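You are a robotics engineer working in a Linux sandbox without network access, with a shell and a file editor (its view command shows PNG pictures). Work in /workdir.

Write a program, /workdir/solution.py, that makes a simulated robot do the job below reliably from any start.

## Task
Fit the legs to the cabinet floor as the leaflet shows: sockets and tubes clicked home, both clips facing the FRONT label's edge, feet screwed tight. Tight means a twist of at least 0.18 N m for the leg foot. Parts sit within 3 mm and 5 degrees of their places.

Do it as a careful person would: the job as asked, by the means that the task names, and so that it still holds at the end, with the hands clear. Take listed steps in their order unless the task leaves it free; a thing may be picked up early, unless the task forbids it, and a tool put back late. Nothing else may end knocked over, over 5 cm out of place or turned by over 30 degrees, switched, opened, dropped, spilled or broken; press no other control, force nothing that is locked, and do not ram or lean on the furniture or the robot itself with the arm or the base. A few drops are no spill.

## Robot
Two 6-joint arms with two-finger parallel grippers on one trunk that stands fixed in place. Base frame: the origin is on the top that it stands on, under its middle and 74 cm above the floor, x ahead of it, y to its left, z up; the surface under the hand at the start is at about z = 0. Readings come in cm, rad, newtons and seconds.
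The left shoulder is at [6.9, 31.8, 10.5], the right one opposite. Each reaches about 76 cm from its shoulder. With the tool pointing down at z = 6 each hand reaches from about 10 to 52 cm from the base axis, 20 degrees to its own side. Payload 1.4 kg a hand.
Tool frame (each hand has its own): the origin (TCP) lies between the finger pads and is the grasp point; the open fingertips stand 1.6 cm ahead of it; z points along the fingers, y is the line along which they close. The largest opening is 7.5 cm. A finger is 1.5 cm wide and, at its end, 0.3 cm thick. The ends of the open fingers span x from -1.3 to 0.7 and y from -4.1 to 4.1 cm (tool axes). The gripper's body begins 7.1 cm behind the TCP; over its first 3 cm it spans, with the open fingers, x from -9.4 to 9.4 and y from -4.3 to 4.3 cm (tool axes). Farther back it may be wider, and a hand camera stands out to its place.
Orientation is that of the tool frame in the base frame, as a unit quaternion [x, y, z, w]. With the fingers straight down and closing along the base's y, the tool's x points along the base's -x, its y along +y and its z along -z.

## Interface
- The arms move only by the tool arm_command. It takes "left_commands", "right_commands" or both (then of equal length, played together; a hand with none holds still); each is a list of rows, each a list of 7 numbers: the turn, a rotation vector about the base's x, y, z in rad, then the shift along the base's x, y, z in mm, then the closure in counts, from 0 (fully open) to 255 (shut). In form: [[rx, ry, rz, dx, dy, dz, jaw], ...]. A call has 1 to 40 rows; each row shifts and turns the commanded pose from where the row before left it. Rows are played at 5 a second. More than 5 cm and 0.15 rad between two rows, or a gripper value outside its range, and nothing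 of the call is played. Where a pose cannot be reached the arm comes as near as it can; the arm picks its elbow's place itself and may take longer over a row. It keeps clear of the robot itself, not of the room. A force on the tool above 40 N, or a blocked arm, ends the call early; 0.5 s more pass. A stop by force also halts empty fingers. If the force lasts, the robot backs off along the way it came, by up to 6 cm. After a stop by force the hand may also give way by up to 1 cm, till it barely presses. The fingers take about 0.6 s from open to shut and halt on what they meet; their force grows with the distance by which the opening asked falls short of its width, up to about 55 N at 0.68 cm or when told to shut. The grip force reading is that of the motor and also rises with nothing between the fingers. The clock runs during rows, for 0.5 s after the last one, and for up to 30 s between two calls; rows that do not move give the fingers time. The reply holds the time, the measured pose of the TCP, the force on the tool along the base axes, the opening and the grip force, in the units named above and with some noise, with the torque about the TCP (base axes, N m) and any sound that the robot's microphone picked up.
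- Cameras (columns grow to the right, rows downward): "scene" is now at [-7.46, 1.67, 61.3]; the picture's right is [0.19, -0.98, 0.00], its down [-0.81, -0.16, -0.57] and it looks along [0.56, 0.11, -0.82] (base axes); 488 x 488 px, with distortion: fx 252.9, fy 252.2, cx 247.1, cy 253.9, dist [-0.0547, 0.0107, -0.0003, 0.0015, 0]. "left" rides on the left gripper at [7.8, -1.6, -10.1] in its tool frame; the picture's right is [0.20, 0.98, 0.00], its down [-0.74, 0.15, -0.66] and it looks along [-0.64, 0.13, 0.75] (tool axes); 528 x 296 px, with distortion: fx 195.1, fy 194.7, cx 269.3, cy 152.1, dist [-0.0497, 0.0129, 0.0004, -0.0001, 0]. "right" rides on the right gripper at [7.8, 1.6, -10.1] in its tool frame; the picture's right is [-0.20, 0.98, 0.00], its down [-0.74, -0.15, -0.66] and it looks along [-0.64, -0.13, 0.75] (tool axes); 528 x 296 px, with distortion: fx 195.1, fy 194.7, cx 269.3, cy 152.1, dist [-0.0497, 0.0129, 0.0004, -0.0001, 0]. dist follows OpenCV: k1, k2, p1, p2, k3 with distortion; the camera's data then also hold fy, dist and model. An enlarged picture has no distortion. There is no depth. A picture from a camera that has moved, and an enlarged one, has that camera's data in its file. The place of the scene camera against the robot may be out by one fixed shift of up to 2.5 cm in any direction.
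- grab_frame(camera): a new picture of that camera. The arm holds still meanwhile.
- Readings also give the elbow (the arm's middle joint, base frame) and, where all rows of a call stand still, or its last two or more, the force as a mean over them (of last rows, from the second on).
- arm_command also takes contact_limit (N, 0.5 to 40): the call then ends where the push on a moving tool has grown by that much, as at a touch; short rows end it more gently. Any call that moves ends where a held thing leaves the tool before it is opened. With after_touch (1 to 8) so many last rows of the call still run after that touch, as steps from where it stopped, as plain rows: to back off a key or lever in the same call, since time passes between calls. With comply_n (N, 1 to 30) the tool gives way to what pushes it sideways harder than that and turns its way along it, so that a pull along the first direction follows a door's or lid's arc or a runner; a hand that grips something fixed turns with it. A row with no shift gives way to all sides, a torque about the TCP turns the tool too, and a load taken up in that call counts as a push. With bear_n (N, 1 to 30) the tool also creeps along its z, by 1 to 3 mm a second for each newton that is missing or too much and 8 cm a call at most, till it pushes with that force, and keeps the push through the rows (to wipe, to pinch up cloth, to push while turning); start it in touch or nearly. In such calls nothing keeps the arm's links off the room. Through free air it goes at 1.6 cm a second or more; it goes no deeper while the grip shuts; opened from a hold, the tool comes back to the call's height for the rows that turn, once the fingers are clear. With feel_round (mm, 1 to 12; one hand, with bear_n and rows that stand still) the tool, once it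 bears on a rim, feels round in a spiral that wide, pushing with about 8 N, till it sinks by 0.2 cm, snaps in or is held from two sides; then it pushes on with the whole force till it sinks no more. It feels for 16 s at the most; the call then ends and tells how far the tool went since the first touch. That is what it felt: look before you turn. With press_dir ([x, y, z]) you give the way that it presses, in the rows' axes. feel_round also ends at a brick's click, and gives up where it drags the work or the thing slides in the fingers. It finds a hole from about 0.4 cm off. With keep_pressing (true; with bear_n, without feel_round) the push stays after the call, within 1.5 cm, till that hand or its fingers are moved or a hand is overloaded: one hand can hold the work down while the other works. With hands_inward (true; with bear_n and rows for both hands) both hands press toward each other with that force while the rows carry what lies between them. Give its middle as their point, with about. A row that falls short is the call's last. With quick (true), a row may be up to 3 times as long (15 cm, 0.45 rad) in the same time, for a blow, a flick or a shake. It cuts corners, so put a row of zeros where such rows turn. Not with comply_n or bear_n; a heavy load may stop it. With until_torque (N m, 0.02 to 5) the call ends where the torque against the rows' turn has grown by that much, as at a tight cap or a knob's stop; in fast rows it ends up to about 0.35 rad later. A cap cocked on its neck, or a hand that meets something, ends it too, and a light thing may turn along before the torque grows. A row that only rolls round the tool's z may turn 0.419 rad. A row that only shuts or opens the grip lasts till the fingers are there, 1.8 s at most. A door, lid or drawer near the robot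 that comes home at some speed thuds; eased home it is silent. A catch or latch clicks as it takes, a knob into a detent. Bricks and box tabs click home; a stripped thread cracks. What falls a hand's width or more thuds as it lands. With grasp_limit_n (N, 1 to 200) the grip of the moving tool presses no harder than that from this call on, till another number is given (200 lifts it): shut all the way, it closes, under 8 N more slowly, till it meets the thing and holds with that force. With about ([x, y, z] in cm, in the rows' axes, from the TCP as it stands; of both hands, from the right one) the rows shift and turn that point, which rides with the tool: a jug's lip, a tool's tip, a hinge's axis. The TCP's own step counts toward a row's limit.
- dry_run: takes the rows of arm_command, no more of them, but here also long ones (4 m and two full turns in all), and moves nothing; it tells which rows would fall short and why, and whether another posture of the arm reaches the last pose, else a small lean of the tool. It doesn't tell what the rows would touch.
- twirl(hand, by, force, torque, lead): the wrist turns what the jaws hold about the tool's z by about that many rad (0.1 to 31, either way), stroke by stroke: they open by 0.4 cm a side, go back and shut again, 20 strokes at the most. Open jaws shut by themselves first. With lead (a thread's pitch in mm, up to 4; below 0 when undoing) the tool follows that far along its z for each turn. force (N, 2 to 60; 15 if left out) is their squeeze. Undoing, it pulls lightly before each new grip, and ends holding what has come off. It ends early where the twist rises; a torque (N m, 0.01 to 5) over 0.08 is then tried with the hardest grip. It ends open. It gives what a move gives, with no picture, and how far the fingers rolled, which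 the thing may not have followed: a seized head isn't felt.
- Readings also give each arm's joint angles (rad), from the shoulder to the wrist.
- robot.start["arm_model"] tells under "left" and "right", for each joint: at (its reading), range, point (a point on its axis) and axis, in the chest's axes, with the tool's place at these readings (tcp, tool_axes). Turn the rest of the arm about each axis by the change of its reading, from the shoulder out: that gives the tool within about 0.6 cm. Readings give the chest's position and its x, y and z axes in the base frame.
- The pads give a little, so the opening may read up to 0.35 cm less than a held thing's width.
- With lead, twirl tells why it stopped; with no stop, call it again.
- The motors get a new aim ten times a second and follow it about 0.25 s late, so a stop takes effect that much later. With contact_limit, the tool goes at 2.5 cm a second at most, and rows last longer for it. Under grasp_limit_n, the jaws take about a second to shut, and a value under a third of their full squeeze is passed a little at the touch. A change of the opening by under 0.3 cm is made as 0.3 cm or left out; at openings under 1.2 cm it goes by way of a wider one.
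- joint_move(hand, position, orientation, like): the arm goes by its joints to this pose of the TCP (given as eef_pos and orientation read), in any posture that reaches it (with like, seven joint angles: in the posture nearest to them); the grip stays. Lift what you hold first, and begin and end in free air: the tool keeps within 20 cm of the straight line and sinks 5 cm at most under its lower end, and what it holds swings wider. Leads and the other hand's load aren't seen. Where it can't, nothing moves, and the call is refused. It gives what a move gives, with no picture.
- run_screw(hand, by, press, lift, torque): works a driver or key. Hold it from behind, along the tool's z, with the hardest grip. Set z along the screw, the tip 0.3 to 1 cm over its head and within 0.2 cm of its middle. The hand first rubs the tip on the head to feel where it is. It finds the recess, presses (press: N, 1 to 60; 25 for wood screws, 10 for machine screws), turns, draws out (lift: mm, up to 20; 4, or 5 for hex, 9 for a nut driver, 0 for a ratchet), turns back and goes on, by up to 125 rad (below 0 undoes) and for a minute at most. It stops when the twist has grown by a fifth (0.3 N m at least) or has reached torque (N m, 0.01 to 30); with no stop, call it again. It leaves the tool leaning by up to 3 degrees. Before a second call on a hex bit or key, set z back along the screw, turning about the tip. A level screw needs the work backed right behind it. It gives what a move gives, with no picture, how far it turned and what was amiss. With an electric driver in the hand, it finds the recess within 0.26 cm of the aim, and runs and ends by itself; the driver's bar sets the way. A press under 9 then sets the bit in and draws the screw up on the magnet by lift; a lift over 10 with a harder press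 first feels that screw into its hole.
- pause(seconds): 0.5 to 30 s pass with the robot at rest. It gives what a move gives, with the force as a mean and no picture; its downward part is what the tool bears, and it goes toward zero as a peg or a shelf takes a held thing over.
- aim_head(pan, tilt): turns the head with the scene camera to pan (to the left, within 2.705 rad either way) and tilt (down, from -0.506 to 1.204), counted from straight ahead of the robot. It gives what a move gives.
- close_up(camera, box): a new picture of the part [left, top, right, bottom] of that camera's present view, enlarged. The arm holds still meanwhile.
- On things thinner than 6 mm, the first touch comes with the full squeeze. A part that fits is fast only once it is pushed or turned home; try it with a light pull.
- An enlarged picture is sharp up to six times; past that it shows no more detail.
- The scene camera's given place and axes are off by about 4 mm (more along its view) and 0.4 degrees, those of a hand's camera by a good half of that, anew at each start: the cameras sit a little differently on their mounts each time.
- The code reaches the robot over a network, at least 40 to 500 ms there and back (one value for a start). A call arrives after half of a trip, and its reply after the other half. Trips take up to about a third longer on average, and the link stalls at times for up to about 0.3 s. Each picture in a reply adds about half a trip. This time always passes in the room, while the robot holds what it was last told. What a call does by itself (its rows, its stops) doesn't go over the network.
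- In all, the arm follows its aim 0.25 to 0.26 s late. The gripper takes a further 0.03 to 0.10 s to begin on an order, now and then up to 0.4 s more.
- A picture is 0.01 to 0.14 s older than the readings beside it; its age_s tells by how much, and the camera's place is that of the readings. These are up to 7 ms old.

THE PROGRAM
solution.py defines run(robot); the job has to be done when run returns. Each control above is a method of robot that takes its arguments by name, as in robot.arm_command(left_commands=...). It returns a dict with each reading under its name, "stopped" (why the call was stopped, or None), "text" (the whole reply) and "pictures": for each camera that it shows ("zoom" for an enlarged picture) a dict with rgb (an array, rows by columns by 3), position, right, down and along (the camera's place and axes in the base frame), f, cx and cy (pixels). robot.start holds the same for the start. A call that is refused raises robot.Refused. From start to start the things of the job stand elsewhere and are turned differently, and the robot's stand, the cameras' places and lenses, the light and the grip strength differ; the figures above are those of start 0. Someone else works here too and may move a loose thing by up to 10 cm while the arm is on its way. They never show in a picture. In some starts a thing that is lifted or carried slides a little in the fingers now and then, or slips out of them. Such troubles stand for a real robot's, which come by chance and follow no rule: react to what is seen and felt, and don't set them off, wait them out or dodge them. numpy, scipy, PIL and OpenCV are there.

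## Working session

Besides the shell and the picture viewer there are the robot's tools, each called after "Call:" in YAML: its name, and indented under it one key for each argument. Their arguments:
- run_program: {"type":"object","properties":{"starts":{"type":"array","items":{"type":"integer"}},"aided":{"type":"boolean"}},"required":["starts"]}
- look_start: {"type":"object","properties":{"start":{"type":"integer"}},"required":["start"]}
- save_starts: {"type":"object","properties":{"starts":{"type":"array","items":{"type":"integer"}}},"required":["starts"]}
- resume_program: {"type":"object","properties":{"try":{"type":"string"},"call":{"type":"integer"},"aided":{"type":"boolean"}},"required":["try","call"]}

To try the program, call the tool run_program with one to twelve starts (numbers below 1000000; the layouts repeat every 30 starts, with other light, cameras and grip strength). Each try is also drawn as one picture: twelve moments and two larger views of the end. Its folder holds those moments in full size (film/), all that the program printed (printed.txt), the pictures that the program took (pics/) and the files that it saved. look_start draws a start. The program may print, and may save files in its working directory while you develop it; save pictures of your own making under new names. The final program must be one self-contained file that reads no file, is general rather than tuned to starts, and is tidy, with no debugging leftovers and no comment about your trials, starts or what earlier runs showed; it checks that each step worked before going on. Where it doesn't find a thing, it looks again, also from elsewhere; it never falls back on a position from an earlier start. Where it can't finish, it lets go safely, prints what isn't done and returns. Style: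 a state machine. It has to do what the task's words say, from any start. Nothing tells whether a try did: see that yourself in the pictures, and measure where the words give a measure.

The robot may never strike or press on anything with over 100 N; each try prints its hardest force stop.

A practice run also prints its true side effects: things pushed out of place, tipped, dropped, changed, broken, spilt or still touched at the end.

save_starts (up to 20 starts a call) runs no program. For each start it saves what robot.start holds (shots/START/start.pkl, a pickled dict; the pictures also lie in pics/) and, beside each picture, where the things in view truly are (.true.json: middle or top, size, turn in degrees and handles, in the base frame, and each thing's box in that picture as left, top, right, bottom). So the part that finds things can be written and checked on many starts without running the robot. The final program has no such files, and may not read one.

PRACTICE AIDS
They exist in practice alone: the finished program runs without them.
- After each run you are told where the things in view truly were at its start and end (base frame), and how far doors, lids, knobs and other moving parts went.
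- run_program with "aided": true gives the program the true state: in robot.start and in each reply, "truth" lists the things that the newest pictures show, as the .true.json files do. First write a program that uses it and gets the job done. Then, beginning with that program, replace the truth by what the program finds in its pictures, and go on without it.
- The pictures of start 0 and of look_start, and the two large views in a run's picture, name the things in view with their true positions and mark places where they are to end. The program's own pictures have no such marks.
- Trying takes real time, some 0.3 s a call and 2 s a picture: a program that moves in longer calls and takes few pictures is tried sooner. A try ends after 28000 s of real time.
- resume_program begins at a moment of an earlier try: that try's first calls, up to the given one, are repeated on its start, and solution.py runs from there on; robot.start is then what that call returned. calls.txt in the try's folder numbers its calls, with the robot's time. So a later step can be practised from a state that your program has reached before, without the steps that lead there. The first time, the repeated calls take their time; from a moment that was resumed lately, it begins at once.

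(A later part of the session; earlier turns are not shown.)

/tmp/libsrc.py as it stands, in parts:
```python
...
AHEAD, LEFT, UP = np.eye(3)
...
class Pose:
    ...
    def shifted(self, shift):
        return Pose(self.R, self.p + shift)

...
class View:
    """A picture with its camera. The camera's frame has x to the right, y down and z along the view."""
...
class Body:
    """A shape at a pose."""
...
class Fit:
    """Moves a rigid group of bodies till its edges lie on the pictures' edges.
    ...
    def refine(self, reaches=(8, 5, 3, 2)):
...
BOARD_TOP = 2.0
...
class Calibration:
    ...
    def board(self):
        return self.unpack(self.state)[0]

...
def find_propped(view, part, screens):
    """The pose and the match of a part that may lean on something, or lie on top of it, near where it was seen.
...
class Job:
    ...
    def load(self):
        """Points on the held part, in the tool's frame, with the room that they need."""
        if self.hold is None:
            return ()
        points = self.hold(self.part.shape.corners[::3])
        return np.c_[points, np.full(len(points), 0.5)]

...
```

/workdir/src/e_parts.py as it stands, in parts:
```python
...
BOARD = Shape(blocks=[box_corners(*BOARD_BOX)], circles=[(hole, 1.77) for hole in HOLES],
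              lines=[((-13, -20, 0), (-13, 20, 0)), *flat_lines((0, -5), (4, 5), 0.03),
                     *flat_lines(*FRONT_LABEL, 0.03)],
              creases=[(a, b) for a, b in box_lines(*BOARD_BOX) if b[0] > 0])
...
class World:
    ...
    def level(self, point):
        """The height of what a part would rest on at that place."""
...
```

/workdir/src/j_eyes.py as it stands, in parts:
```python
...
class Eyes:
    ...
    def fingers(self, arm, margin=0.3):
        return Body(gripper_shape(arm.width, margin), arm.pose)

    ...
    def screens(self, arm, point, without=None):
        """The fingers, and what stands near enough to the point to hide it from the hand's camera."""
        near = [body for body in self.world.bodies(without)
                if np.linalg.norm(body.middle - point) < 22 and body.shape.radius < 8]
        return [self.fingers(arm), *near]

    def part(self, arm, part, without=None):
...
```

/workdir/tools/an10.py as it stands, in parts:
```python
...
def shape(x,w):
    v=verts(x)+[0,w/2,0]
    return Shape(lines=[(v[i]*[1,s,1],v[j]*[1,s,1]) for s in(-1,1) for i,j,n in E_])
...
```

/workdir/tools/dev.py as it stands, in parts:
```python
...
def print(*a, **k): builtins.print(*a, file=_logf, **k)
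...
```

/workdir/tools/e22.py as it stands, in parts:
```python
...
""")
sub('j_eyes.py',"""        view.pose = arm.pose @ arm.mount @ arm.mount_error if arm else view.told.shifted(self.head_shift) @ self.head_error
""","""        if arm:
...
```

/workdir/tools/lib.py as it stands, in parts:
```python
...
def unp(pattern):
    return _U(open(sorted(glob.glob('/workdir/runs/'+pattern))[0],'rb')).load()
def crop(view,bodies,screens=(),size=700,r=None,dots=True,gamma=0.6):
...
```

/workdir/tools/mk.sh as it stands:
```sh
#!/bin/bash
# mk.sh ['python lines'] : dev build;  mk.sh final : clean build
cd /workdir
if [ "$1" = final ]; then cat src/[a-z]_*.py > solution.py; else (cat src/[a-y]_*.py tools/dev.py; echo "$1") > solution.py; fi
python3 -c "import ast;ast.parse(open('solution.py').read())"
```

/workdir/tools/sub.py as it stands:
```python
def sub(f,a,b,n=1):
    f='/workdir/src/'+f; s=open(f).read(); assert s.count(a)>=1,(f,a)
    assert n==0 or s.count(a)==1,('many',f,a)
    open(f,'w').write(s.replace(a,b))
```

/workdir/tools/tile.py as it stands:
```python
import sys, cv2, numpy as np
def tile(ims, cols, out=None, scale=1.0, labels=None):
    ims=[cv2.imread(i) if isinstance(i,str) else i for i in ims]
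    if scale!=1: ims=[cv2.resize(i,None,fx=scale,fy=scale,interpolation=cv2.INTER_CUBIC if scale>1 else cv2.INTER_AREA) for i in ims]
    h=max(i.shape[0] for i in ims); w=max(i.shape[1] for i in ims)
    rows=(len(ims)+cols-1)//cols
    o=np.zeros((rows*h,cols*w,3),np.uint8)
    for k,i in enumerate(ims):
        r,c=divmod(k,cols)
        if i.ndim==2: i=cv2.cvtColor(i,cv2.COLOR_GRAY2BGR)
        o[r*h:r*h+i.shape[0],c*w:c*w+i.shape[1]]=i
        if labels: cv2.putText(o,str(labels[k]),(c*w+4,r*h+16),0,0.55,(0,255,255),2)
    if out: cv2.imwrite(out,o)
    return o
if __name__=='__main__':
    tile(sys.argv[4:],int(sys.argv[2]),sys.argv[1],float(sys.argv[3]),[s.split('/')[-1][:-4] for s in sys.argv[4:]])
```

```bash
cd /workdir && cat > tools/t46.py <<'E'
from lib import *
from PIL import Image
job=unp('052_start151/s0433.pkl')
if isinstance(job,tuple): print(job); job=[j for j in job if hasattr(j,'world')][0]
part=job.part
print(part.kind.name,part.middle,part.pose.axis)
j=json.load(open('/workdir/runs/052_start151/pics/477_zoom.json'))
view=View({**j,'rgb':np.array(Image.open('/workdir/runs/052_start151/pics/477_zoom.png').convert('RGB'))})
t=time.process_time()
pose,match=find_propped(view,part,[])
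print(time.process_time()-t,match,pose.axis,pose(part.shape.middle))
im=crop(view,[Body(part.shape,pose)],size=450)
cv2.imwrite('/tmp/o.png',im)
E
cd tools && python3 t46.py
```

```text
('shift', <lib.Job object at 0x7f589018c6e0>)
socket [ 47.501 -17.991   2.598] [ 0.935  0.21  -0.287]
7.486484527000001 0.549466079196769 [-0.451  0.073  0.889] [ 47.776 -17.235   2.735]
```

View /tmp/o.png

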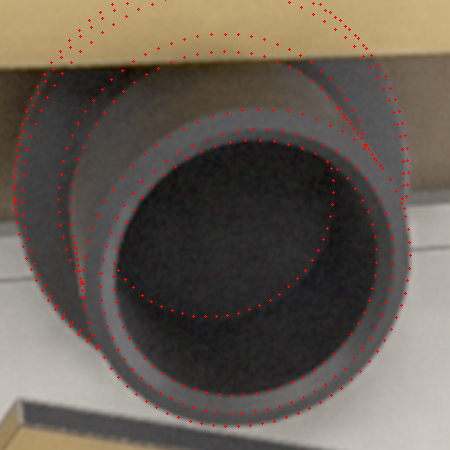

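```bash
cd /workdir && sed -n '/^class World/,$p' src/e_parts.py && cat >> tools/t46.py <<'E'
for scr in ([Body(BOARD,job.world.board)],):
    t=time.process_time()
    pose,match=find_propped(view,part,scr)
    print(time.process_time()-t,match,pose.axis,pose(part.shape.middle), job.world.level(part.middle))
E
cd tools && python3 t46.py
```

```text
class World:
    """What is known to be on the table."""

    def __init__(self):
        self.board = self.leaflet = self.holder = None
        self.parts, self.dismissed = [], []
        self.seats = [Seat(kind, leg) for kind in KINDS for leg in kind.legs]

    def assembly(self, without=None):
        """The board with all that sits in its seats."""
        filled = [seat for seat in self.seats if seat.state != "empty" and seat is not without]
        return [Body(BOARD, self.board)] + [Body(seat.kind.shape, self.board @ seat.pose) for seat in filled]

    def furniture(self):
        return [Body(shape, pose) for shape, pose in ((LEAFLET, self.leaflet), (HOLDER, self.holder)) if pose]

    def bodies(self, without=None):
        return self.assembly(without) + self.furniture() + [part for part in self.parts if part is not without]

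    def missing(self, parts):
        """The kinds of which more are needed than there are among these parts."""
        needed = [seat.kind for seat in self.seats if seat.state == "empty"]
        return [kind for kind in KINDS if needed.count(kind) > sum(part.kind is kind for part in parts)]

    def is_covered(self, seat):
        """Whether a later part sits over this seat's."""
        later = self.seats[self.seats.index(seat) + 1:]
        return any(other.leg == seat.leg and other.state != "empty" for other in later)

    def dismiss(self, part):
        """Drops a sighting that has led nowhere, so that the part is sought elsewhere first."""
        self.parts.remove(part)
        self.dismissed.append(part)

    def level(self, point):
        """The height of what a part would rest on at that place."""
        if (np.abs(self.board.inv()(point)[:2]) < (13, 20)).all():
            return BOARD_TOP
        if self.holder and (np.abs(self.holder.inv()(point)[:2]) < 7).all():
            in_hole = np.linalg.norm((self.holder(HOLDER_HOLES) - point)[:, :2], axis=1).min() < 1.6
            return HOLDER_HOLE_FLOOR if in_hole else HOLDER_TOP
        return 0.0


# ---------------------------------------------------------------- the robot's own shape

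FINGER = np.array([[0.75, 0, 1.65], [0.75, 0.35, 1.65], [-0.3, 0, 1.5], [-0.3, 0.35, 1.5], [-5.5, 0, -4],
                   [-5.5, 2.6, -5.5], [0.75, 2.7, -4.6], [0.75, 2.7, -7.2], [0.75, 0, -7.2], [-5.5, 0, -7.2]])
ARM_PLATE = Shape(blocks=[box_corners((-4.2, -10.5, -10.5), (4.2, 10.5, -10))])
POLE = [rod(np.zeros(3), UP * 3, 6.0), rod(UP * 2, np.array([-21.0, 0, 52]), 3.0)]
HEAD = rod(np.array([-13.0, 0, 50]), np.array([-13.0, 0, 72]), 13.0)
TRUNK_AXIS = rod(np.zeros(3), UP * 38, 1.0)


def gripper_shape(width, margin=0.0):
    grown = FINGER + margin * np.sign(FINGER - [0, 0.2, 0])
    fingers = [(grown + [0, width / 2, 0]) * [1, side, 1] for side in (-1, 1)]
    return Shape(blocks=fingers + [box_corners((-9.4, -4.3, -11), (0.8 + margin, 4.3, -6.2 + margin))])


PARKED_HAND = Shape(blocks=[box_corners((-10, -7, -14), (11, 7, 2))])


def arm_base(kin, margin=0.0):
    return [Body(ARM_PLATE, upright(kin.base)), rod(kin.base * [1, 1, 0], kin.base + UP * 3, 4.8 + margin)]


def arm_links(kin, q, margin=0.0):
    (_, shoulder, elbow, knuckle, wrist, _), _, tool = kin.chain(q)
    ends = [(shoulder, elbow), (elbow - unit(knuckle - elbow) * 4, knuckle), (knuckle, wrist),
            (wrist - tool.axis * 3, wrist + tool.axis * 10)]
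    return [rod(a, b, radius + margin) for (a, b), radius in zip(ends, (4.3, 5.5, 4.5, 5.0))]
('shift', <lib.Job object at 0x7fbc843286e0>)
socket [ 47.501 -17.991   2.598] [ 0.935  0.21  -0.287]
7.394307258 0.549466079196769 [-0.451  0.073  0.889] [ 47.776 -17.235   2.735]
7.575735737999999 0.549466079196769 [-0.451  0.073  0.889] [ 47.776 -17.235   2.735] 0.0
```

```bash
cd /workdir && cat > tools/t47.py <<'E'
from lib import *
from PIL import Image
job=unp('052_start151/s0433.pkl')[1]
part=job.part
j=json.load(open('/workdir/runs/052_start151/pics/477_zoom.json'))
view=View({**j,'rgb':np.array(Image.open('/workdir/runs/052_start151/pics/477_zoom.png').convert('RGB'))})
print(view.pose.p, job.world.board.p, job.world.board.yaw)
pose,match=find_propped(view,part,[])
for dx in (0,.5,1,1.5,2,2.5):
    b=Body(BOARD,job.world.board.shifted(AHEAD*dx))
    f=Fit([view],[Body(part.shape,pose)],pose,[1,1,1,.15,.15,.15],[b]).refine()
    print(dx,f.match,f.count)
E
cd tools && python3 t47.py; cd ..; cat tools/dev.py; grep -n "socket" runs/052_start151/log.txt | tail -20
```

```text
[ 35.62 -18.64  12.71] [ 30.863 -19.127   2.   ] -0.006660521521026195
0 0.5438656570856082 502
0.5 0.5438656570856082 502
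1 0.5905504565405583 460
1.5 0.634608539758117 422
2 0.665441673168803 384
2.5 0.673604258952307 357


# ================= development wrapper (not part of the final program)
import pickle, time, builtins, os, io, traceback
np.set_printoptions(precision=2, suppress=True, linewidth=200)
_logf = open('log.txt', 'w', buffering=1)
def print(*a, **k): builtins.print(*a, file=_logf, **k)
_G = globals(); _N = [0]; _J = [None]; _STATE = ['']
def _t(): return _J[0].link.readings['t'] if _J[0] else 0
def _names():
    d = {id(v): k for k, v in _G.items() if isinstance(v, (type, Kind, Shape)) and not k.startswith('_') and getattr(v, '__module__', None) == Pose.__module__}
    d.update({id(k.shape): n + '.shape' for n, k in _G.items() if isinstance(k, Kind) and not n.startswith('_')}); return d
class _P(pickle.Pickler):
    def persistent_id(s, o): return 'robot' if o is s.robot else s.names.get(id(o))
class _U(pickle.Unpickler):
    def persistent_load(s, n): return s.robot if n == 'robot' else eval(n, _G)
def _dump(obj, name):
    with open(name, 'wb') as f:
        p = _P(f); p.robot = _J[0].link.robot; p.names = _names(); p.dispatch_table = {View: lambda v: (object.__new__, (View,), {k: x for k, x in v.__dict__.items() if k in ('rgb', 'size', 'told', 'pose', 'focal', 'centre', 'dist')})} if False else {}
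        p.dump(obj)
View.__getstate__ = lambda v: {k: x for k, x in v.__dict__.items() if k in ('rgb', 'size', 'told', 'pose', 'focal', 'centre', 'dist')}
_T = []; _B = [None]
def _truth(job):
    for t in _T:
        if 'cabinet' in t['name']: _B[0] = upright([*t['centre'][:2], 2], math.radians(t['yaw'] + 90))
    if not _B[0] or not job.hold: return ''
    part = job.arm.pose @ job.hold; c = part(job.part.shape.middle)
    ts = [t for t in _T if job.part.kind.name in t['name']]
    if not ts: return ''
    t = min(ts, key=lambda t: np.linalg.norm(t['centre'] - c)); home = (_B[0] @ job.seat.home)(job.part.shape.middle)
    return 'true off %s thought %s yaw %s' % ((10 * (t['centre'] - home)).round(0), (10 * (c - (job.goal @ job.hold)(job.part.shape.middle))).round(1), t['yaw'])
_call = Link.call
def _c(self, control, **kw):
    _N[0] += 1; r = _call(self, control, **kw)
    if r.get('truth') and control in ('grab_frame', 'close_up'): _T[:] = r['truth']
    if control not in ('grab_frame', 'close_up'):
        extra = [l for l in r['text'].split('\n') if l and not l.startswith(('left_', 'right_', 'chest', 'head pan', 't:', 'right joints', 'left joints', 'taken', 'stops so far'))]
        if extra or r['stopped']: print('      ~', _N[0], r['t'], control, r['stopped'], ' | '.join(extra)[:260])
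    return r
Link.call = _c
def _fs(f): return 'm%.2f n%d %s' % (f.match, f.count, (f.state * [10, 10, 10, 57.3, 57.3, 57.3]).round(1))
_FITS = []
_refine = Fit.refine
def _r(self, *a, **k):
    if self not in _FITS: _FITS.append(self)
    del _FITS[:-12]
    return _refine(self, *a, **k)
Fit.refine = _r
_K = [0]
def _shot(f, tag):
    _K[0] += 1; ims = []
    for v in f.views:
        im = (255 * (v.rgb[..., ::-1] / 255.) ** 0.7).astype(np.uint8); p, d = seen_edges(v, [b.moved(f.motion) for b in f.bodies], f.screens, 4)
        for u in np.round(v.project(p)).astype(int): im[u[1], u[0]] = (0, 0, 255)
        ims.append(im)
    if SAVE: _dump((f.views, [b.moved(f.motion) for b in f.bodies], f.screens), 'f%03d_%s.pkl' % (_K[0], tag))
    cv2.imwrite('f%03d_%s.png' % (_K[0], tag), np.hstack(ims)); return 'f%03d' % _K[0]
def _wrap(cls, name):
    fn = getattr(cls, name)
    def w(self, *a, **k):
        _FITS.clear(); fits = _FITS
        try: return fn(self, *a, **k)
        finally:
            if fits:
                g = [f for f in fits if f.slack.max() < 1e-4]; fits = [f for f in fits if f not in g]
                f = max(fits, key=lambda f: f.match); print('    ', name, _fs(f), '(%d)' % len(fits), _shot(f, name), *['o%.2f/%d' % (x.match, x.count) for x in g])
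    setattr(cls, name, w)
for _n in ('part', 'held', 'site', 'seated'): _wrap(Eyes, _n)
_wrap(Calibration, 'add')
def _after(cls, name, say):
    fn = getattr(cls, name)
    def w(self, *a, **k):
        r = fn(self, *a, **k); print('    ', name, say(self, r, *a)); return r
    setattr(cls, name, w)
def _ft(a): return 'F%s M%s w%s' % (a.read('ft_force'), a.read('moment'), a.width)
def _err(a, P): return np.r_[(a.pose.p - P.p) * 10, np.degrees(rotvec(a.pose.R @ P.R.T))].round(1)
_after(Arm, 'exert', lambda a, r, q, *x: '%s %s %s' % (x, _err(a, a.kin.forward(q)), _ft(a)))
_after(Arm, 'bear', lambda a, r, path, *x: '%s %s %s' % (x, _err(a, a.kin.forward(path[-1])), _ft(a)))
_after(Arm, 'settle', lambda a, r, g, *x: _err(a, g))
_after(Job, 'enter', lambda j, r, g: '%s %s %s' % (r, _err(j.arm, g), _ft(j.arm)))
_follow = Arm.follow; _dragf = open('drag.txt', 'w', buffering=1)
def _f(a, path, opening=None, **k):
    before = a.angles; _follow(a, path, opening, **k); e = np.vstack([before, path])[-4:]
    if a.aim is None: return print('      ~ resync after follow', len(path), _N[0], (a.angles - path[-1]).round(3))
    builtins.print(int(a.side == 'left'), len(path), int(a.jaw > 250), *np.r_[a.angles, e[-1] - e[0], a.angles - before, a.aim - a.motor_angles, a.angles - path[-1]].round(4), file=_dragf)
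Arm.follow = _f
_after(Arm, 'grip', lambda a, r, *x: _ft(a))
def _tilt(P): return round(math.degrees(math.acos(np.clip(-P.axis[2], -1, 1))))
def _state(name):
    fn = getattr(Job, name)
    def w(self):
        _J[0] = self; c0 = time.process_time()
        if name not in ('choose',): _dump((name, self), ('stock%04d.pkl' if name == 'take_stock' else 's%04d.pkl') % _N[0])
        info = ''
        if name == 'pick': info = '%s %s at %s tilt %d grasp %d w%.1f tool %d stand %s' % (self.take.arm.side, self.seat, self.part.middle.round(1), 180 - _tilt(self.part.pose), _tilt(self.take.tool), self.take.width, _tilt(self.part.pose @ self.take.tool), self.stand and self.stand.p)
        if name == 'insert': info = _truth(self)
        if name in ('screw', 'regrip'): info = str(self.seat)
        if name != 'choose': print('[%d] t=%.0f %s %s' % (_N[0], _t(), name.upper(), info))
        r = fn(self)
        if name in ('take_stock', 'search'):
            w_ = self.world; print('     board', w_.board.p, round(w_.board.yaw, 3), 'leaflet', w_.leaflet.p, 'holder', w_.holder and w_.holder.p)
            print('     ', [(p.kind.name, *p.middle[:2].round(1).tolist(), 180 - _tilt(p.pose), round(float(p.score), 2)) for p in w_.parts], 'cpu %.1f' % (time.process_time() - c0))
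        if name == 'take_stock': self.wides = self.tiles = None
        if name in ('recover', 'put_back') and _T: print('      truth', [(t['name'].split()[-1], *np.round(t['centre'], 1).tolist(), t.get('tilt')) for t in _T if 'holder' not in t['name']])
        if name == 'calibrate':
            for a in self.arms.values(): print('     ', a.side, np.degrees(a.offsets), a.mount_error.p)
            print('      head', self.eyes.head_shift, 'rms', np.sqrt(np.mean(self.calibration.residuals(self.calibration.state)[39:] ** 2)).round(2))
        if STOP and STOP(self, name): return None
        return r
    w.__name__ = name; setattr(Job, name, w)
for _n in 'survey calibrate take_stock search choose shift pick carry set_down put_back align insert regrip press set_clip square_clip screw inspect recover give_up'.split(): _state(_n)
RESUME = STOP = AS = SAVE = None
def run(robot):
    try:
        if RESUME:
            u = _U(open('/workdir/runs/' + RESUME, 'rb')); u.robot = robot; name, job = u.load(); _J[0] = job; _N[0] = int(RESUME[-8:-4])
            job.link.readings.update(robot.start); job.__dict__ = {'origin': None, 'carries': 0, **job.__dict__}; job.run(getattr(job, AS or name))
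        else:
            job = Job(robot); job.run(job.survey)
        print('END t=%.0f setbacks %d cpu %.0f' % (_t(), job.setbacks, time.process_time()))
        builtins.print('t=%.0f setbacks %d fast %d' % (_t(), job.setbacks, sum(s.state == 'fast' for s in job.world.seats)))
    except Exception:
        print(traceback.format_exc()); builtins.print(traceback.format_exc()[-400:])

# fault injection for practice: DROP = {'socket': [n-th carries...]} opens the jaws on the way
DROP = {}; _CARRIES = {}; _rng = np.random.default_rng(); _travel = Job.travel
def _tr(job, arm, q, opening=None):
    if job.hold is not None:
        k = job.part.kind.name; _CARRIES[k] = _CARRIES.get(k, 0) + 1
        if _CARRIES[k] in DROP.get(k, ()):
            path = job.around(arm).route(q, arm.width, job.load()); n = max(2, int(len(path) * _rng.uniform(0.0, 0.8)))
            aims = arm.aims_along(path[:n + 3]); arm.play(aims, [255] * n + [0] * (len(aims) - n)); arm.set_opening(7.5, rows=3)
            print('   DROPPED', k, n, len(path), arm.pose.p); arm.aim = None
            raise Trouble('injected drop')
    return _travel(job, arm, q, opening)
Job.travel = _tr
407:Setback: the socket is no longer at [ 47.5 -18.    2.6]
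409:      truth [('floor', 32.0, -19.0, 1.1, 0), ('clip', 42.4, 10.3, 0.9, 0), ('clip', 53.5, 19.7, 0.9, 0), ('socket', 40.0, -33.5, 3.0, 0), ('tube', 24.1, -47.1, 4.4, 0), ('foot', 18.2, -64.0, 2.3, 0), ('socket', 40.0, -4.5, 3.0, 0), ('tube', 32.4, -45.6, 4.4, 0), ('foot', 38.6, -73.5, 2.3, 0), ('socket', 47.4, -17.9, 2.3, 25), ('tube', 39.5, -47.2, 4.4, 0), ('foot', 57.5, -56.6, 2.3, 0), ('socket', 24.5, -4.5, 3.0, 0), ('tube', 51.8, -45.4, 4.4, 0), ('foot', 8.7, -44.2, 2.3, 0), ('leaflet', 58.9, -19.9, 13.3, 0)]
444:      truth [('floor', 32.0, -19.0, 1.1, 0), ('clip', 42.4, 10.3, 0.9, 0), ('socket', 40.0, -33.5, 3.0, 0), ('tube', 24.1, -47.1, 4.4, 0), ('foot', 18.2, -64.0, 2.3, 0), ('socket', 40.0, -4.5, 3.0, 0), ('tube', 32.4, -45.6, 4.4, 0), ('foot', 38.6, -73.5, 2.3, 0), ('socket', 47.4, -17.9, 2.3, 25), ('tube', 39.5, -47.2, 4.4, 0), ('foot', 57.5, -56.6, 2.3, 0), ('socket', 24.5, -4.5, 3.0, 0), ('tube', 51.8, -45.4, 4.4, 0), ('foot', 8.7, -44.2, 2.3, 0)]
491:Setback: no socket is in sight
493:      truth [('floor', 32.0, -19.0, 1.1, 0), ('clip', 42.4, 10.3, 0.9, 0), ('clip', 53.5, 19.7, 0.9, 0), ('socket', 40.0, -33.5, 3.0, 0), ('tube', 24.1, -47.1, 4.4, 0), ('foot', 18.2, -64.0, 2.3, 0), ('socket', 40.0, -4.5, 3.0, 0), ('tube', 32.4, -45.6, 4.4, 0), ('foot', 38.6, -73.5, 2.3, 0), ('socket', 47.4, -17.9, 2.3, 25), ('tube', 39.5, -47.2, 4.4, 0), ('foot', 57.5, -56.6, 2.3, 0), ('socket', 24.5, -4.5, 3.0, 0), ('tube', 51.8, -45.4, 4.4, 0), ('foot', 8.7, -44.2, 2.3, 0)]
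497:      [('clip', 41.6, 10.0, 0, 0.83), ('tube', 22.8, -47.0, 0, 0.82), ('tube', 31.1, -45.6, 0, 0.81), ('clip', 52.7, 19.4, 0, 0.79), ('tube', 50.4, -45.5, 0, 0.77), ('tube', 38.1, -47.2, 0, 0.75), ('foot', 16.8, -63.9, 0, 0.67), ('foot', 56.0, -56.6, 0, 0.65), ('foot', 37.1, -73.3, 0, 0.65), ('foot', 7.5, -44.0, 0, 0.64), ('socket', 47.5, -18.0, 107, 0.52)] cpu 28.2
501:Setback: the socket is no longer at [ 47.5 -18.    2.6]
503:      truth [('floor', 32.0, -19.0, 1.1, 0), ('clip', 42.4, 10.3, 0.9, 0), ('clip', 53.5, 19.7, 0.9, 0), ('socket', 40.0, -33.5, 3.0, 0), ('tube', 24.1, -47.1, 4.4, 0), ('foot', 18.2, -64.0, 2.3, 0), ('socket', 40.0, -4.5, 3.0, 0), ('tube', 32.4, -45.6, 4.4, 0), ('foot', 38.6, -73.5, 2.3, 0), ('socket', 47.4, -17.9, 2.3, 25), ('tube', 39.5, -47.2, 4.4, 0), ('foot', 57.5, -56.6, 2.3, 0), ('socket', 24.5, -4.5, 3.0, 0), ('tube', 51.8, -45.4, 4.4, 0), ('foot', 8.7, -44.2, 2.3, 0), ('leaflet', 58.9, -19.9, 13.3, 0)]
551:Setback: no socket is in sight
553:      truth [('floor', 32.0, -19.0, 1.1, 0), ('clip', 42.4, 10.3, 0.9, 0), ('socket', 40.0, -33.5, 3.0, 0), ('tube', 24.1, -47.1, 4.4, 0), ('foot', 18.2, -64.0, 2.3, 0), ('socket', 40.0, -4.5, 3.0, 0), ('tube', 32.4, -45.6, 4.4, 0), ('foot', 38.6, -73.5, 2.3, 0), ('socket', 47.4, -17.9, 2.3, 25), ('tube', 39.5, -47.2, 4.4, 0), ('foot', 57.5, -56.6, 2.3, 0), ('socket', 24.5, -4.5, 3.0, 0), ('tube', 51.8, -45.4, 4.4, 0), ('foot', 8.7, -44.2, 2.3, 0), ('leaflet', 58.9, -19.9, 13.3, 0)]
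557:      [('clip', 41.6, 10.0, 0, 0.82), ('tube', 22.9, -47.0, 0, 0.82), ('clip', 52.6, 19.4, 0, 0.81), ('tube', 31.1, -45.6, 0, 0.79), ('tube', 50.4, -45.5, 0, 0.77), ('tube', 38.1, -47.2, 0, 0.75), ('foot', 16.8, -63.9, 0, 0.69), ('foot', 37.1, -73.3, 0, 0.66), ('foot', 56.0, -56.6, 0, 0.65), ('foot', 7.5, -44.0, 0, 0.64), ('socket', 47.5, -18.1, 107, 0.53)] cpu 29.1
561:Setback: the socket is no longer at [ 47.5 -18.1   2.6]
563:      truth [('floor', 32.0, -19.0, 1.1, 0), ('clip', 42.4, 10.3, 0.9, 0), ('socket', 40.0, -33.5, 3.0, 0), ('tube', 24.1, -47.1, 4.4, 0), ('foot', 18.2, -64.0, 2.3, 0), ('socket', 40.0, -4.5, 3.0, 0), ('tube', 32.4, -45.6, 4.4, 0), ('foot', 38.6, -73.5, 2.3, 0), ('socket', 47.4, -17.9, 2.3, 25), ('tube', 39.5, -47.2, 4.4, 0), ('foot', 57.5, -56.6, 2.3, 0), ('socket', 24.5, -4.5, 3.0, 0), ('tube', 51.8, -45.4, 4.4, 0), ('foot', 8.7, -44.2, 2.3, 0), ('leaflet', 58.9, -19.9, 13.3, 0), ('leaflet', 81.6, -4.5, 13.3, 0)]
611:Setback: no socket is in sight
613:      truth [('floor', 32.0, -19.0, 1.1, 0), ('clip', 42.4, 10.3, 0.9, 0), ('clip', 53.5, 19.7, 0.9, 0), ('socket', 40.0, -33.5, 3.0, 0), ('tube', 24.1, -47.1, 4.4, 0), ('foot', 18.2, -64.0, 2.3, 0), ('socket', 40.0, -4.5, 3.0, 0), ('tube', 32.4, -45.6, 4.4, 0), ('foot', 38.6, -73.5, 2.3, 0), ('socket', 47.4, -17.9, 2.3, 25), ('tube', 39.5, -47.2, 4.4, 0), ('foot', 57.5, -56.6, 2.3, 0), ('socket', 24.5, -4.5, 3.0, 0), ('tube', 51.8, -45.4, 4.4, 0), ('foot', 8.7, -44.2, 2.3, 0)]
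617:      [('clip', 41.6, 10.1, 0, 0.83), ('tube', 22.9, -47.0, 0, 0.82), ('clip', 52.7, 19.4, 0, 0.8), ('tube', 31.1, -45.6, 0, 0.8), ('tube', 50.4, -45.5, 0, 0.76), ('tube', 38.1, -47.2, 0, 0.75), ('foot', 16.8, -63.9, 0, 0.66), ('foot', 56.0, -56.6, 0, 0.66), ('foot', 7.5, -44.0, 0, 0.65), ('foot', 37.1, -73.4, 0, 0.64), ('socket', 47.5, -18.0, 107, 0.51)] cpu 29.1
621:Setback: the socket is no longer at [ 47.5 -18.    2.6]
623:      truth [('floor', 32.0, -19.0, 1.1, 0), ('clip', 42.4, 10.3, 0.9, 0), ('clip', 53.5, 19.7, 0.9, 0), ('socket', 40.0, -33.5, 3.0, 0), ('tube', 24.1, -47.1, 4.4, 0), ('foot', 18.2, -64.0, 2.3, 0), ('socket', 40.0, -4.5, 3.0, 0), ('tube', 32.4, -45.6, 4.4, 0), ('foot', 38.6, -73.5, 2.3, 0), ('socket', 47.4, -17.9, 2.3, 25), ('tube', 39.5, -47.2, 4.4, 0), ('foot', 57.5, -56.6, 2.3, 0), ('socket', 24.5, -4.5, 3.0, 0), ('tube', 51.8, -45.4, 4.4, 0), ('foot', 8.7, -44.2, 2.3, 0), ('leaflet', 58.9, -19.9, 13.3, 0)]
672:      truth [('floor', 32.0, -19.0, 1.1, 0), ('clip', 42.4, 10.3, 0.9, 0), ('socket', 40.0, -33.5, 3.0, 0), ('tube', 24.1, -47.1, 4.4, 0), ('foot', 18.2, -64.0, 2.3, 0), ('socket', 40.0, -4.5, 3.0, 0), ('tube', 32.4, -45.6, 4.4, 0), ('foot', 38.6, -73.5, 2.3, 0), ('socket', 47.4, -17.9, 2.3, 25), ('tube', 39.5, -47.2, 4.4, 0), ('foot', 57.5, -56.6, 2.3, 0), ('socket', 24.5, -4.5, 3.0, 0), ('tube', 51.8, -45.4, 4.4, 0), ('foot', 8.7, -44.2, 2.3, 0)]
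687:Not done: the front right socket, the back left tube, the front left tube, the back right tube, the front right tube, the front left clip, the front right clip, the back left foot, the front left foot, the back right foot, the front right foot.
```

```bash
cd /workdir && grep -n "\.screens(" src/*.py; cat > tools/e25.py <<'E'
from sub import sub
sub('j_eyes.py',"""        return [self.fingers(arm), *near]
""","""        board = [Body(BOARD, self.world.board)] * (self.world.level(point) != BOARD_TOP)
        return [self.fingers(arm), *near, *board]
""")
E
cd tools && python3 e25.py; cd ..; tools/mk.sh "RESUME='052_start151/s0433.pkl'
STOP=lambda j,n: j.world.seats[4].state=='fast' or j.setbacks>9"; grep -n "^\[" runs/052_start151/log.txt | sed -n '25,45p'; tail -3 runs/052_start151/calls.txt
```

```text
src/j_eyes.py:58:        screens, has_yaw = self.screens(arm, part.middle, without or part), part.kind.has_yaw(part.pose)
96:[170] t=294 CARRY 
97:[171] t=298 ALIGN 
100:[175] t=301 INSERT true off [-3.  3. 26.] thought [ 0.2  0.5 16.1] yaw 39.0
102:[180] t=306 PRESS 
106:[184] t=312 SEARCH 
109:[189] t=322 SEARCH 
112:[191] t=327 SEARCH 
115:[194] t=336 SEARCH 
118:[196] t=341 SEARCH 
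122:[201] t=351 SEARCH 
125:[204] t=367 SEARCH 
128:[206] t=374 SEARCH 
131:[209] t=381 SEARCH 
134:[212] t=392 SEARCH 
138:[214] t=396 RECOVER 
140:[216] t=399 SURVEY 
141:[242] t=418 TAKE_STOCK 
144:[242] t=418 SEARCH 
147:[246] t=456 SEARCH 
150:[248] t=462 SEARCH 
153:[250] t=465 SEARCH 
1068 2251.4 s arm_command
1069 2251.5 s grab_frame
1070 2255.6 s arm_command
```

```bash
cd /workdir && grep -n "^\[\|Setback\|part \|DROP" runs/052_start151/log.txt | sed -n '12,130p' | cut -c1-150 | grep -v SEARCH; ls runs/052_start151/*.pkl | tr '\n' ' ' | sed 's#runs/052_start151/##g'
```

```text
48:[89] t=150 CARRY 
49:[90] t=153 ALIGN 
54:[98] t=157 INSERT true off [-1.  0. 20.] thought [ 0.5 -1.2 21.4] yaw -119.0
56:[103] t=162 PRESS 
61:[108] t=169 PICK right the back right socket at [26.2  9.   1.8] tilt 0 grasp 10 w4.3 tool 10 stand None
62:     part m0.21 n485 [ 0.7  0.9 -2.9 -2.5  0.9  0. ] (11) f027
63:     part m0.77 n487 [-0.5 -0.4  0.9  0.4 -0.2 -0. ] (1) f028
64:[114] t=180 PICK right the back right socket at [32.8 15.1  2.1] tilt 0 grasp 20 w4.3 tool 20 stand None
65:     part m0.67 n464 [ 1.8 -3.  -0.2  0.2  0.4  0. ] (1) f029
69:[123] t=199 CARRY 
71:   DROPPED socket 9 21 [ 38.58 -15.86  16.19]
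72:Setback: injected drop
73:[125] t=204 RECOVER 
75:[128] t=208 SURVEY 
76:[154] t=228 TAKE_STOCK 
91:[164] t=281 PICK right the back right socket at [15.  11.9  1.8] tilt 0 grasp 10 w4.3 tool 10 stand None
92:     part m0.73 n475 [-1.7  2.8  2.3  0.5  0.  -0. ] (1) f030
96:[170] t=294 CARRY 
97:[171] t=298 ALIGN 
100:[175] t=301 INSERT true off [-3.  3. 26.] thought [ 0.2  0.5 16.1] yaw 39.0
102:[180] t=306 PRESS 
119:     part m0.39 n310 [ 3.3  6.4 -0.6 -0.4 -1.9 -0.1] (11) f033
137:Setback: no socket is in sight
138:[214] t=396 RECOVER 
140:[216] t=399 SURVEY 
141:[242] t=418 TAKE_STOCK 
186:Setback: no socket is in sight
187:[278] t=544 RECOVER 
189:[280] t=547 SURVEY 
190:[306] t=567 TAKE_STOCK 
227:     part m0.41 n302 [ -1.4 -10.6   3.1  -0.4  -1.9  -0.1] (11) f034
228:     part m0.49 n326 [-5.3  7.9  0.1 -0.4  1.  -0. ] (11) f035
237:Setback: no socket is in sight
238:[344] t=687 RECOVER 
240:[346] t=690 SURVEY 
241:[372] t=712 TAKE_STOCK 
272:     part m0.64 n471 [ 1.3 -0.2  4.6 -0.2 -9.8 -1.8] (11) f036
275:[400] t=807 PICK right the front right socket at [ 46.2 -20.9   2.9] tilt 79 grasp 44 w4.3 tool 38 stand [ 24. -18.   2.]
276:     part m0.63 n471 [-1.2  2.1  1.2 -0.1  0.   0.3] (1) f037
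279:Setback: the right hand closed to 0.0 cm, not to 4.3 cm
280:[405] t=819 RECOVER 
282:[407] t=823 SURVEY 
283:[433] t=844 TAKE_STOCK 
286:[433] t=844 SHIFT 
287:     part m0.35 n307 [ 0.4  1.3  1.3  0.8  4.1 -0. ] (11) f038
288:     part m0.41 n260 [14.1 -1.9 -2.8  0.   3.6 -0. ] (11) f039
289:Setback: the socket is no longer at [ 47.5 -18.    2.6]
290:[440] t=879 RECOVER 
292:[442] t=890 SURVEY 
293:[465] t=907 TAKE_STOCK 
338:Setback: no socket is in sight
339:[499] t=1027 RECOVER 
341:[501] t=1030 SURVEY 
s0003.pkl s0032.pkl s0061.pkl s0068.pkl s0069.pkl s0073.pkl s0078.pkl s0083.pkl s0089.pkl s0090.pkl s0098.pkl s0103.pkl s0108.pkl s0114.pkl s0123.pkl s0125.pkl s0128.pkl s0154.pkl s0158.pkl s0160.pkl s0162.pkl s0164.pkl s0170.pkl s0171.pkl s0175.pkl s0180.pkl s0184.pkl s0189.pkl s0191.pkl s0194.pkl s0196.pkl s0201.pkl s0204.pkl s0206.pkl s0209.pkl s0212.pkl s0214.pkl s0216.pkl s0242.pkl s0246.pkl s0248.pkl s0250.pkl s0252.pkl s0254.pkl s0256.pkl s0261.pkl s0264.pkl s0266.pkl s0269.pkl s0271.pkl s0273.pkl s0276.pkl s0278.pkl s0280.pkl s0306.pkl s0310.pkl s0312.pkl s0314.pkl s0316.pkl s0321.pkl s0323.pkl s0325.pkl s0328.pkl s0330.pkl s0332.pkl s0334.pkl s0340.pkl s0342.pkl s0344.pkl s0346.pkl s0372.pkl s0376.pkl s0378.pkl s0380.pkl s0382.pkl s0384.pkl s0386.pkl s0388.pkl s0393.pkl s0395.pkl s0400.pkl s0405.pkl s0407.pkl s0433.pkl s0440.pkl s0442.pkl s0465.pkl s0469.pkl s0471.pkl s0473.pkl s0475.pkl s0477.pkl s0479.pkl s0481.pkl s0483.pkl s0485.pkl s0490.pkl s0492.pkl s0494.pkl s0496.pkl s0499.pkl s0501.pkl s0527.pkl s0534.pkl s0536.pkl s0559.pkl s0563.pkl s0565.pkl s0567.pkl s0569.pkl s0574.pkl s0576.pkl s0579.pkl s0581.pkl s0583.pkl s0585.pkl s0587.pkl s0590.pkl s0592.pkl s0594.pkl s0596.pkl s0622.pkl s0629.pkl s0631.pkl s0654.pkl s0658.pkl s0660.pkl s0662.pkl s0664.pkl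 s0666.pkl s0668.pkl s0670.pkl s0675.pkl s0677.pkl s0679.pkl s0705.pkl s0709.pkl s0711.pkl s0713.pkl s0715.pkl s0717.pkl s0719.pkl s0724.pkl s0726.pkl s0729.pkl s0731.pkl s0733.pkl s0735.pkl s0737.pkl s0740.pkl s0742.pkl s0768.pkl s0775.pkl s0777.pkl s0800.pkl s0804.pkl s0806.pkl s0808.pkl s0810.pkl s0812.pkl s0814.pkl s0819.pkl s0821.pkl s0824.pkl s0826.pkl s0828.pkl s0833.pkl s0835.pkl s0838.pkl s0840.pkl s0866.pkl s0873.pkl s0875.pkl s0898.pkl s0902.pkl s0904.pkl s0906.pkl s0908.pkl s0910.pkl s0912.pkl s0917.pkl s0919.pkl s0922.pkl s0924.pkl s0926.pkl s0931.pkl s0933.pkl s0935.pkl s0937.pkl s0963.pkl s0970.pkl s0972.pkl s0995.pkl s0999.pkl s1001.pkl s1003.pkl s1005.pkl s1010.pkl s1012.pkl s1015.pkl s1017.pkl s1020.pkl s1022.pkl s1025.pkl s1027.pkl s1033.pkl s1035.pkl s1061.pkl s1065.pkl s1067.pkl s1069.pkl stock0061.pkl stock0154.pkl stock0242.pkl stock0306.pkl stock0372.pkl stock0433.pkl stock0465.pkl stock0527.pkl stock0559.pkl stock0622.pkl stock0654.pkl stock0705.pkl stock0768.pkl stock0800.pkl stock0866.pkl stock0898.pkl stock0963.pkl stock0995.pkl stock1061.pkl 
```

```bash
cd /workdir && tools/mk.sh "RESUME='052_start151/s0184.pkl'
STOP=lambda j,n: j.world.seats[3].state=='fast' or j.setbacks>7"; sed -n '182,186p' runs/052_start151/calls.txt
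```

```text
182 308.6 s arm_command
183 310.0 s arm_command
184 311.6 s arm_command
185 315.2 s arm_command
186 316.3 s joint_move
```

Call:
resume_program:
  try: "052_start151"
  call: 184
  aided: true

```text
start 151: the program ran to its end; ended at 1268 s after 408 calls; force stops 0; side effects: none; picture: runs/053_start151/film.png
truly, at the start (base frame, cm): cabinet floor middle [32.0, -19.0, 1.1], turned -90.0 degrees; toe kick clip middle [42.4, 10.3, 0.9], turned 61.0 degrees; toe kick clip middle [53.5, 19.7, 0.9], turned -142.0 degrees; leg socket middle [15.9, 11.9, 1.9], turned 129.0 degrees; leg tube middle [24.1, -47.1, 4.4], turned -77.0 degrees; leg foot middle [18.2, -64.0, 2.3], turned 167.0 degrees; leg socket middle [19.9, 23.3, 1.9], turned -104.0 degrees; leg tube middle [32.4, -45.6, 4.4], turned -110.0 degrees; leg foot middle [38.6, -73.5, 2.3], turned 11.0 degrees; leg socket middle [27.1, 9.1, 1.9], turned -85.0 degrees; leg tube middle [39.5, -47.2, 4.4], turned -90.0 degrees; leg foot middle [57.5, -56.6, 2.3], turned -163.0 degrees; leg socket middle [30.2, 21.9, 1.9], turned -117.0 degrees; leg tube middle [51.8, -45.4, 4.4], turned -80.0 degrees; leg foot middle [8.7, -44.2, 2.3], turned -53.0 degrees; foot holder middle [34.5, -58.5, 1.1], turned -90.0 degrees
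truly, at the end (base frame, cm): cabinet floor middle [32.0, -19.0, 1.1], turned -90.0 degrees; toe kick clip middle [42.4, 10.3, 0.9], turned 61.0 degrees; toe kick clip middle [53.5, 19.7, 0.9], turned -142.0 degrees; leg socket middle [40.0, -33.5, 3.0], turned 39.0 degrees; leg tube middle [24.1, -47.1, 4.4], turned -77.0 degrees; leg foot middle [18.2, -64.0, 2.3], turned 167.0 degrees; leg socket middle [40.0, -4.5, 3.0], turned 106.0 degrees; leg tube middle [32.4, -45.6, 4.4], turned -110.0 degrees; leg foot middle [38.6, -73.5, 2.3], turned 11.0 degrees; leg socket middle [47.3, -20.8, 3.0], turned -7.0 degrees; leg tube middle [39.5, -47.2, 4.4], turned -90.0 degrees; leg foot middle [57.5, -56.6, 2.3], turned -163.0 degrees; leg socket middle [24.5, -4.5, 3.0], turned -119.0 degrees; leg tube middle [51.8, -45.4, 4.4], turned -80.0 degrees; leg foot middle [8.7, -44.2, 2.3], turned -53.0 degrees; foot holder middle [34.5, -58.5, 1.1], turned -90.0 degrees
t=1268 setbacks 8 fast 3
```

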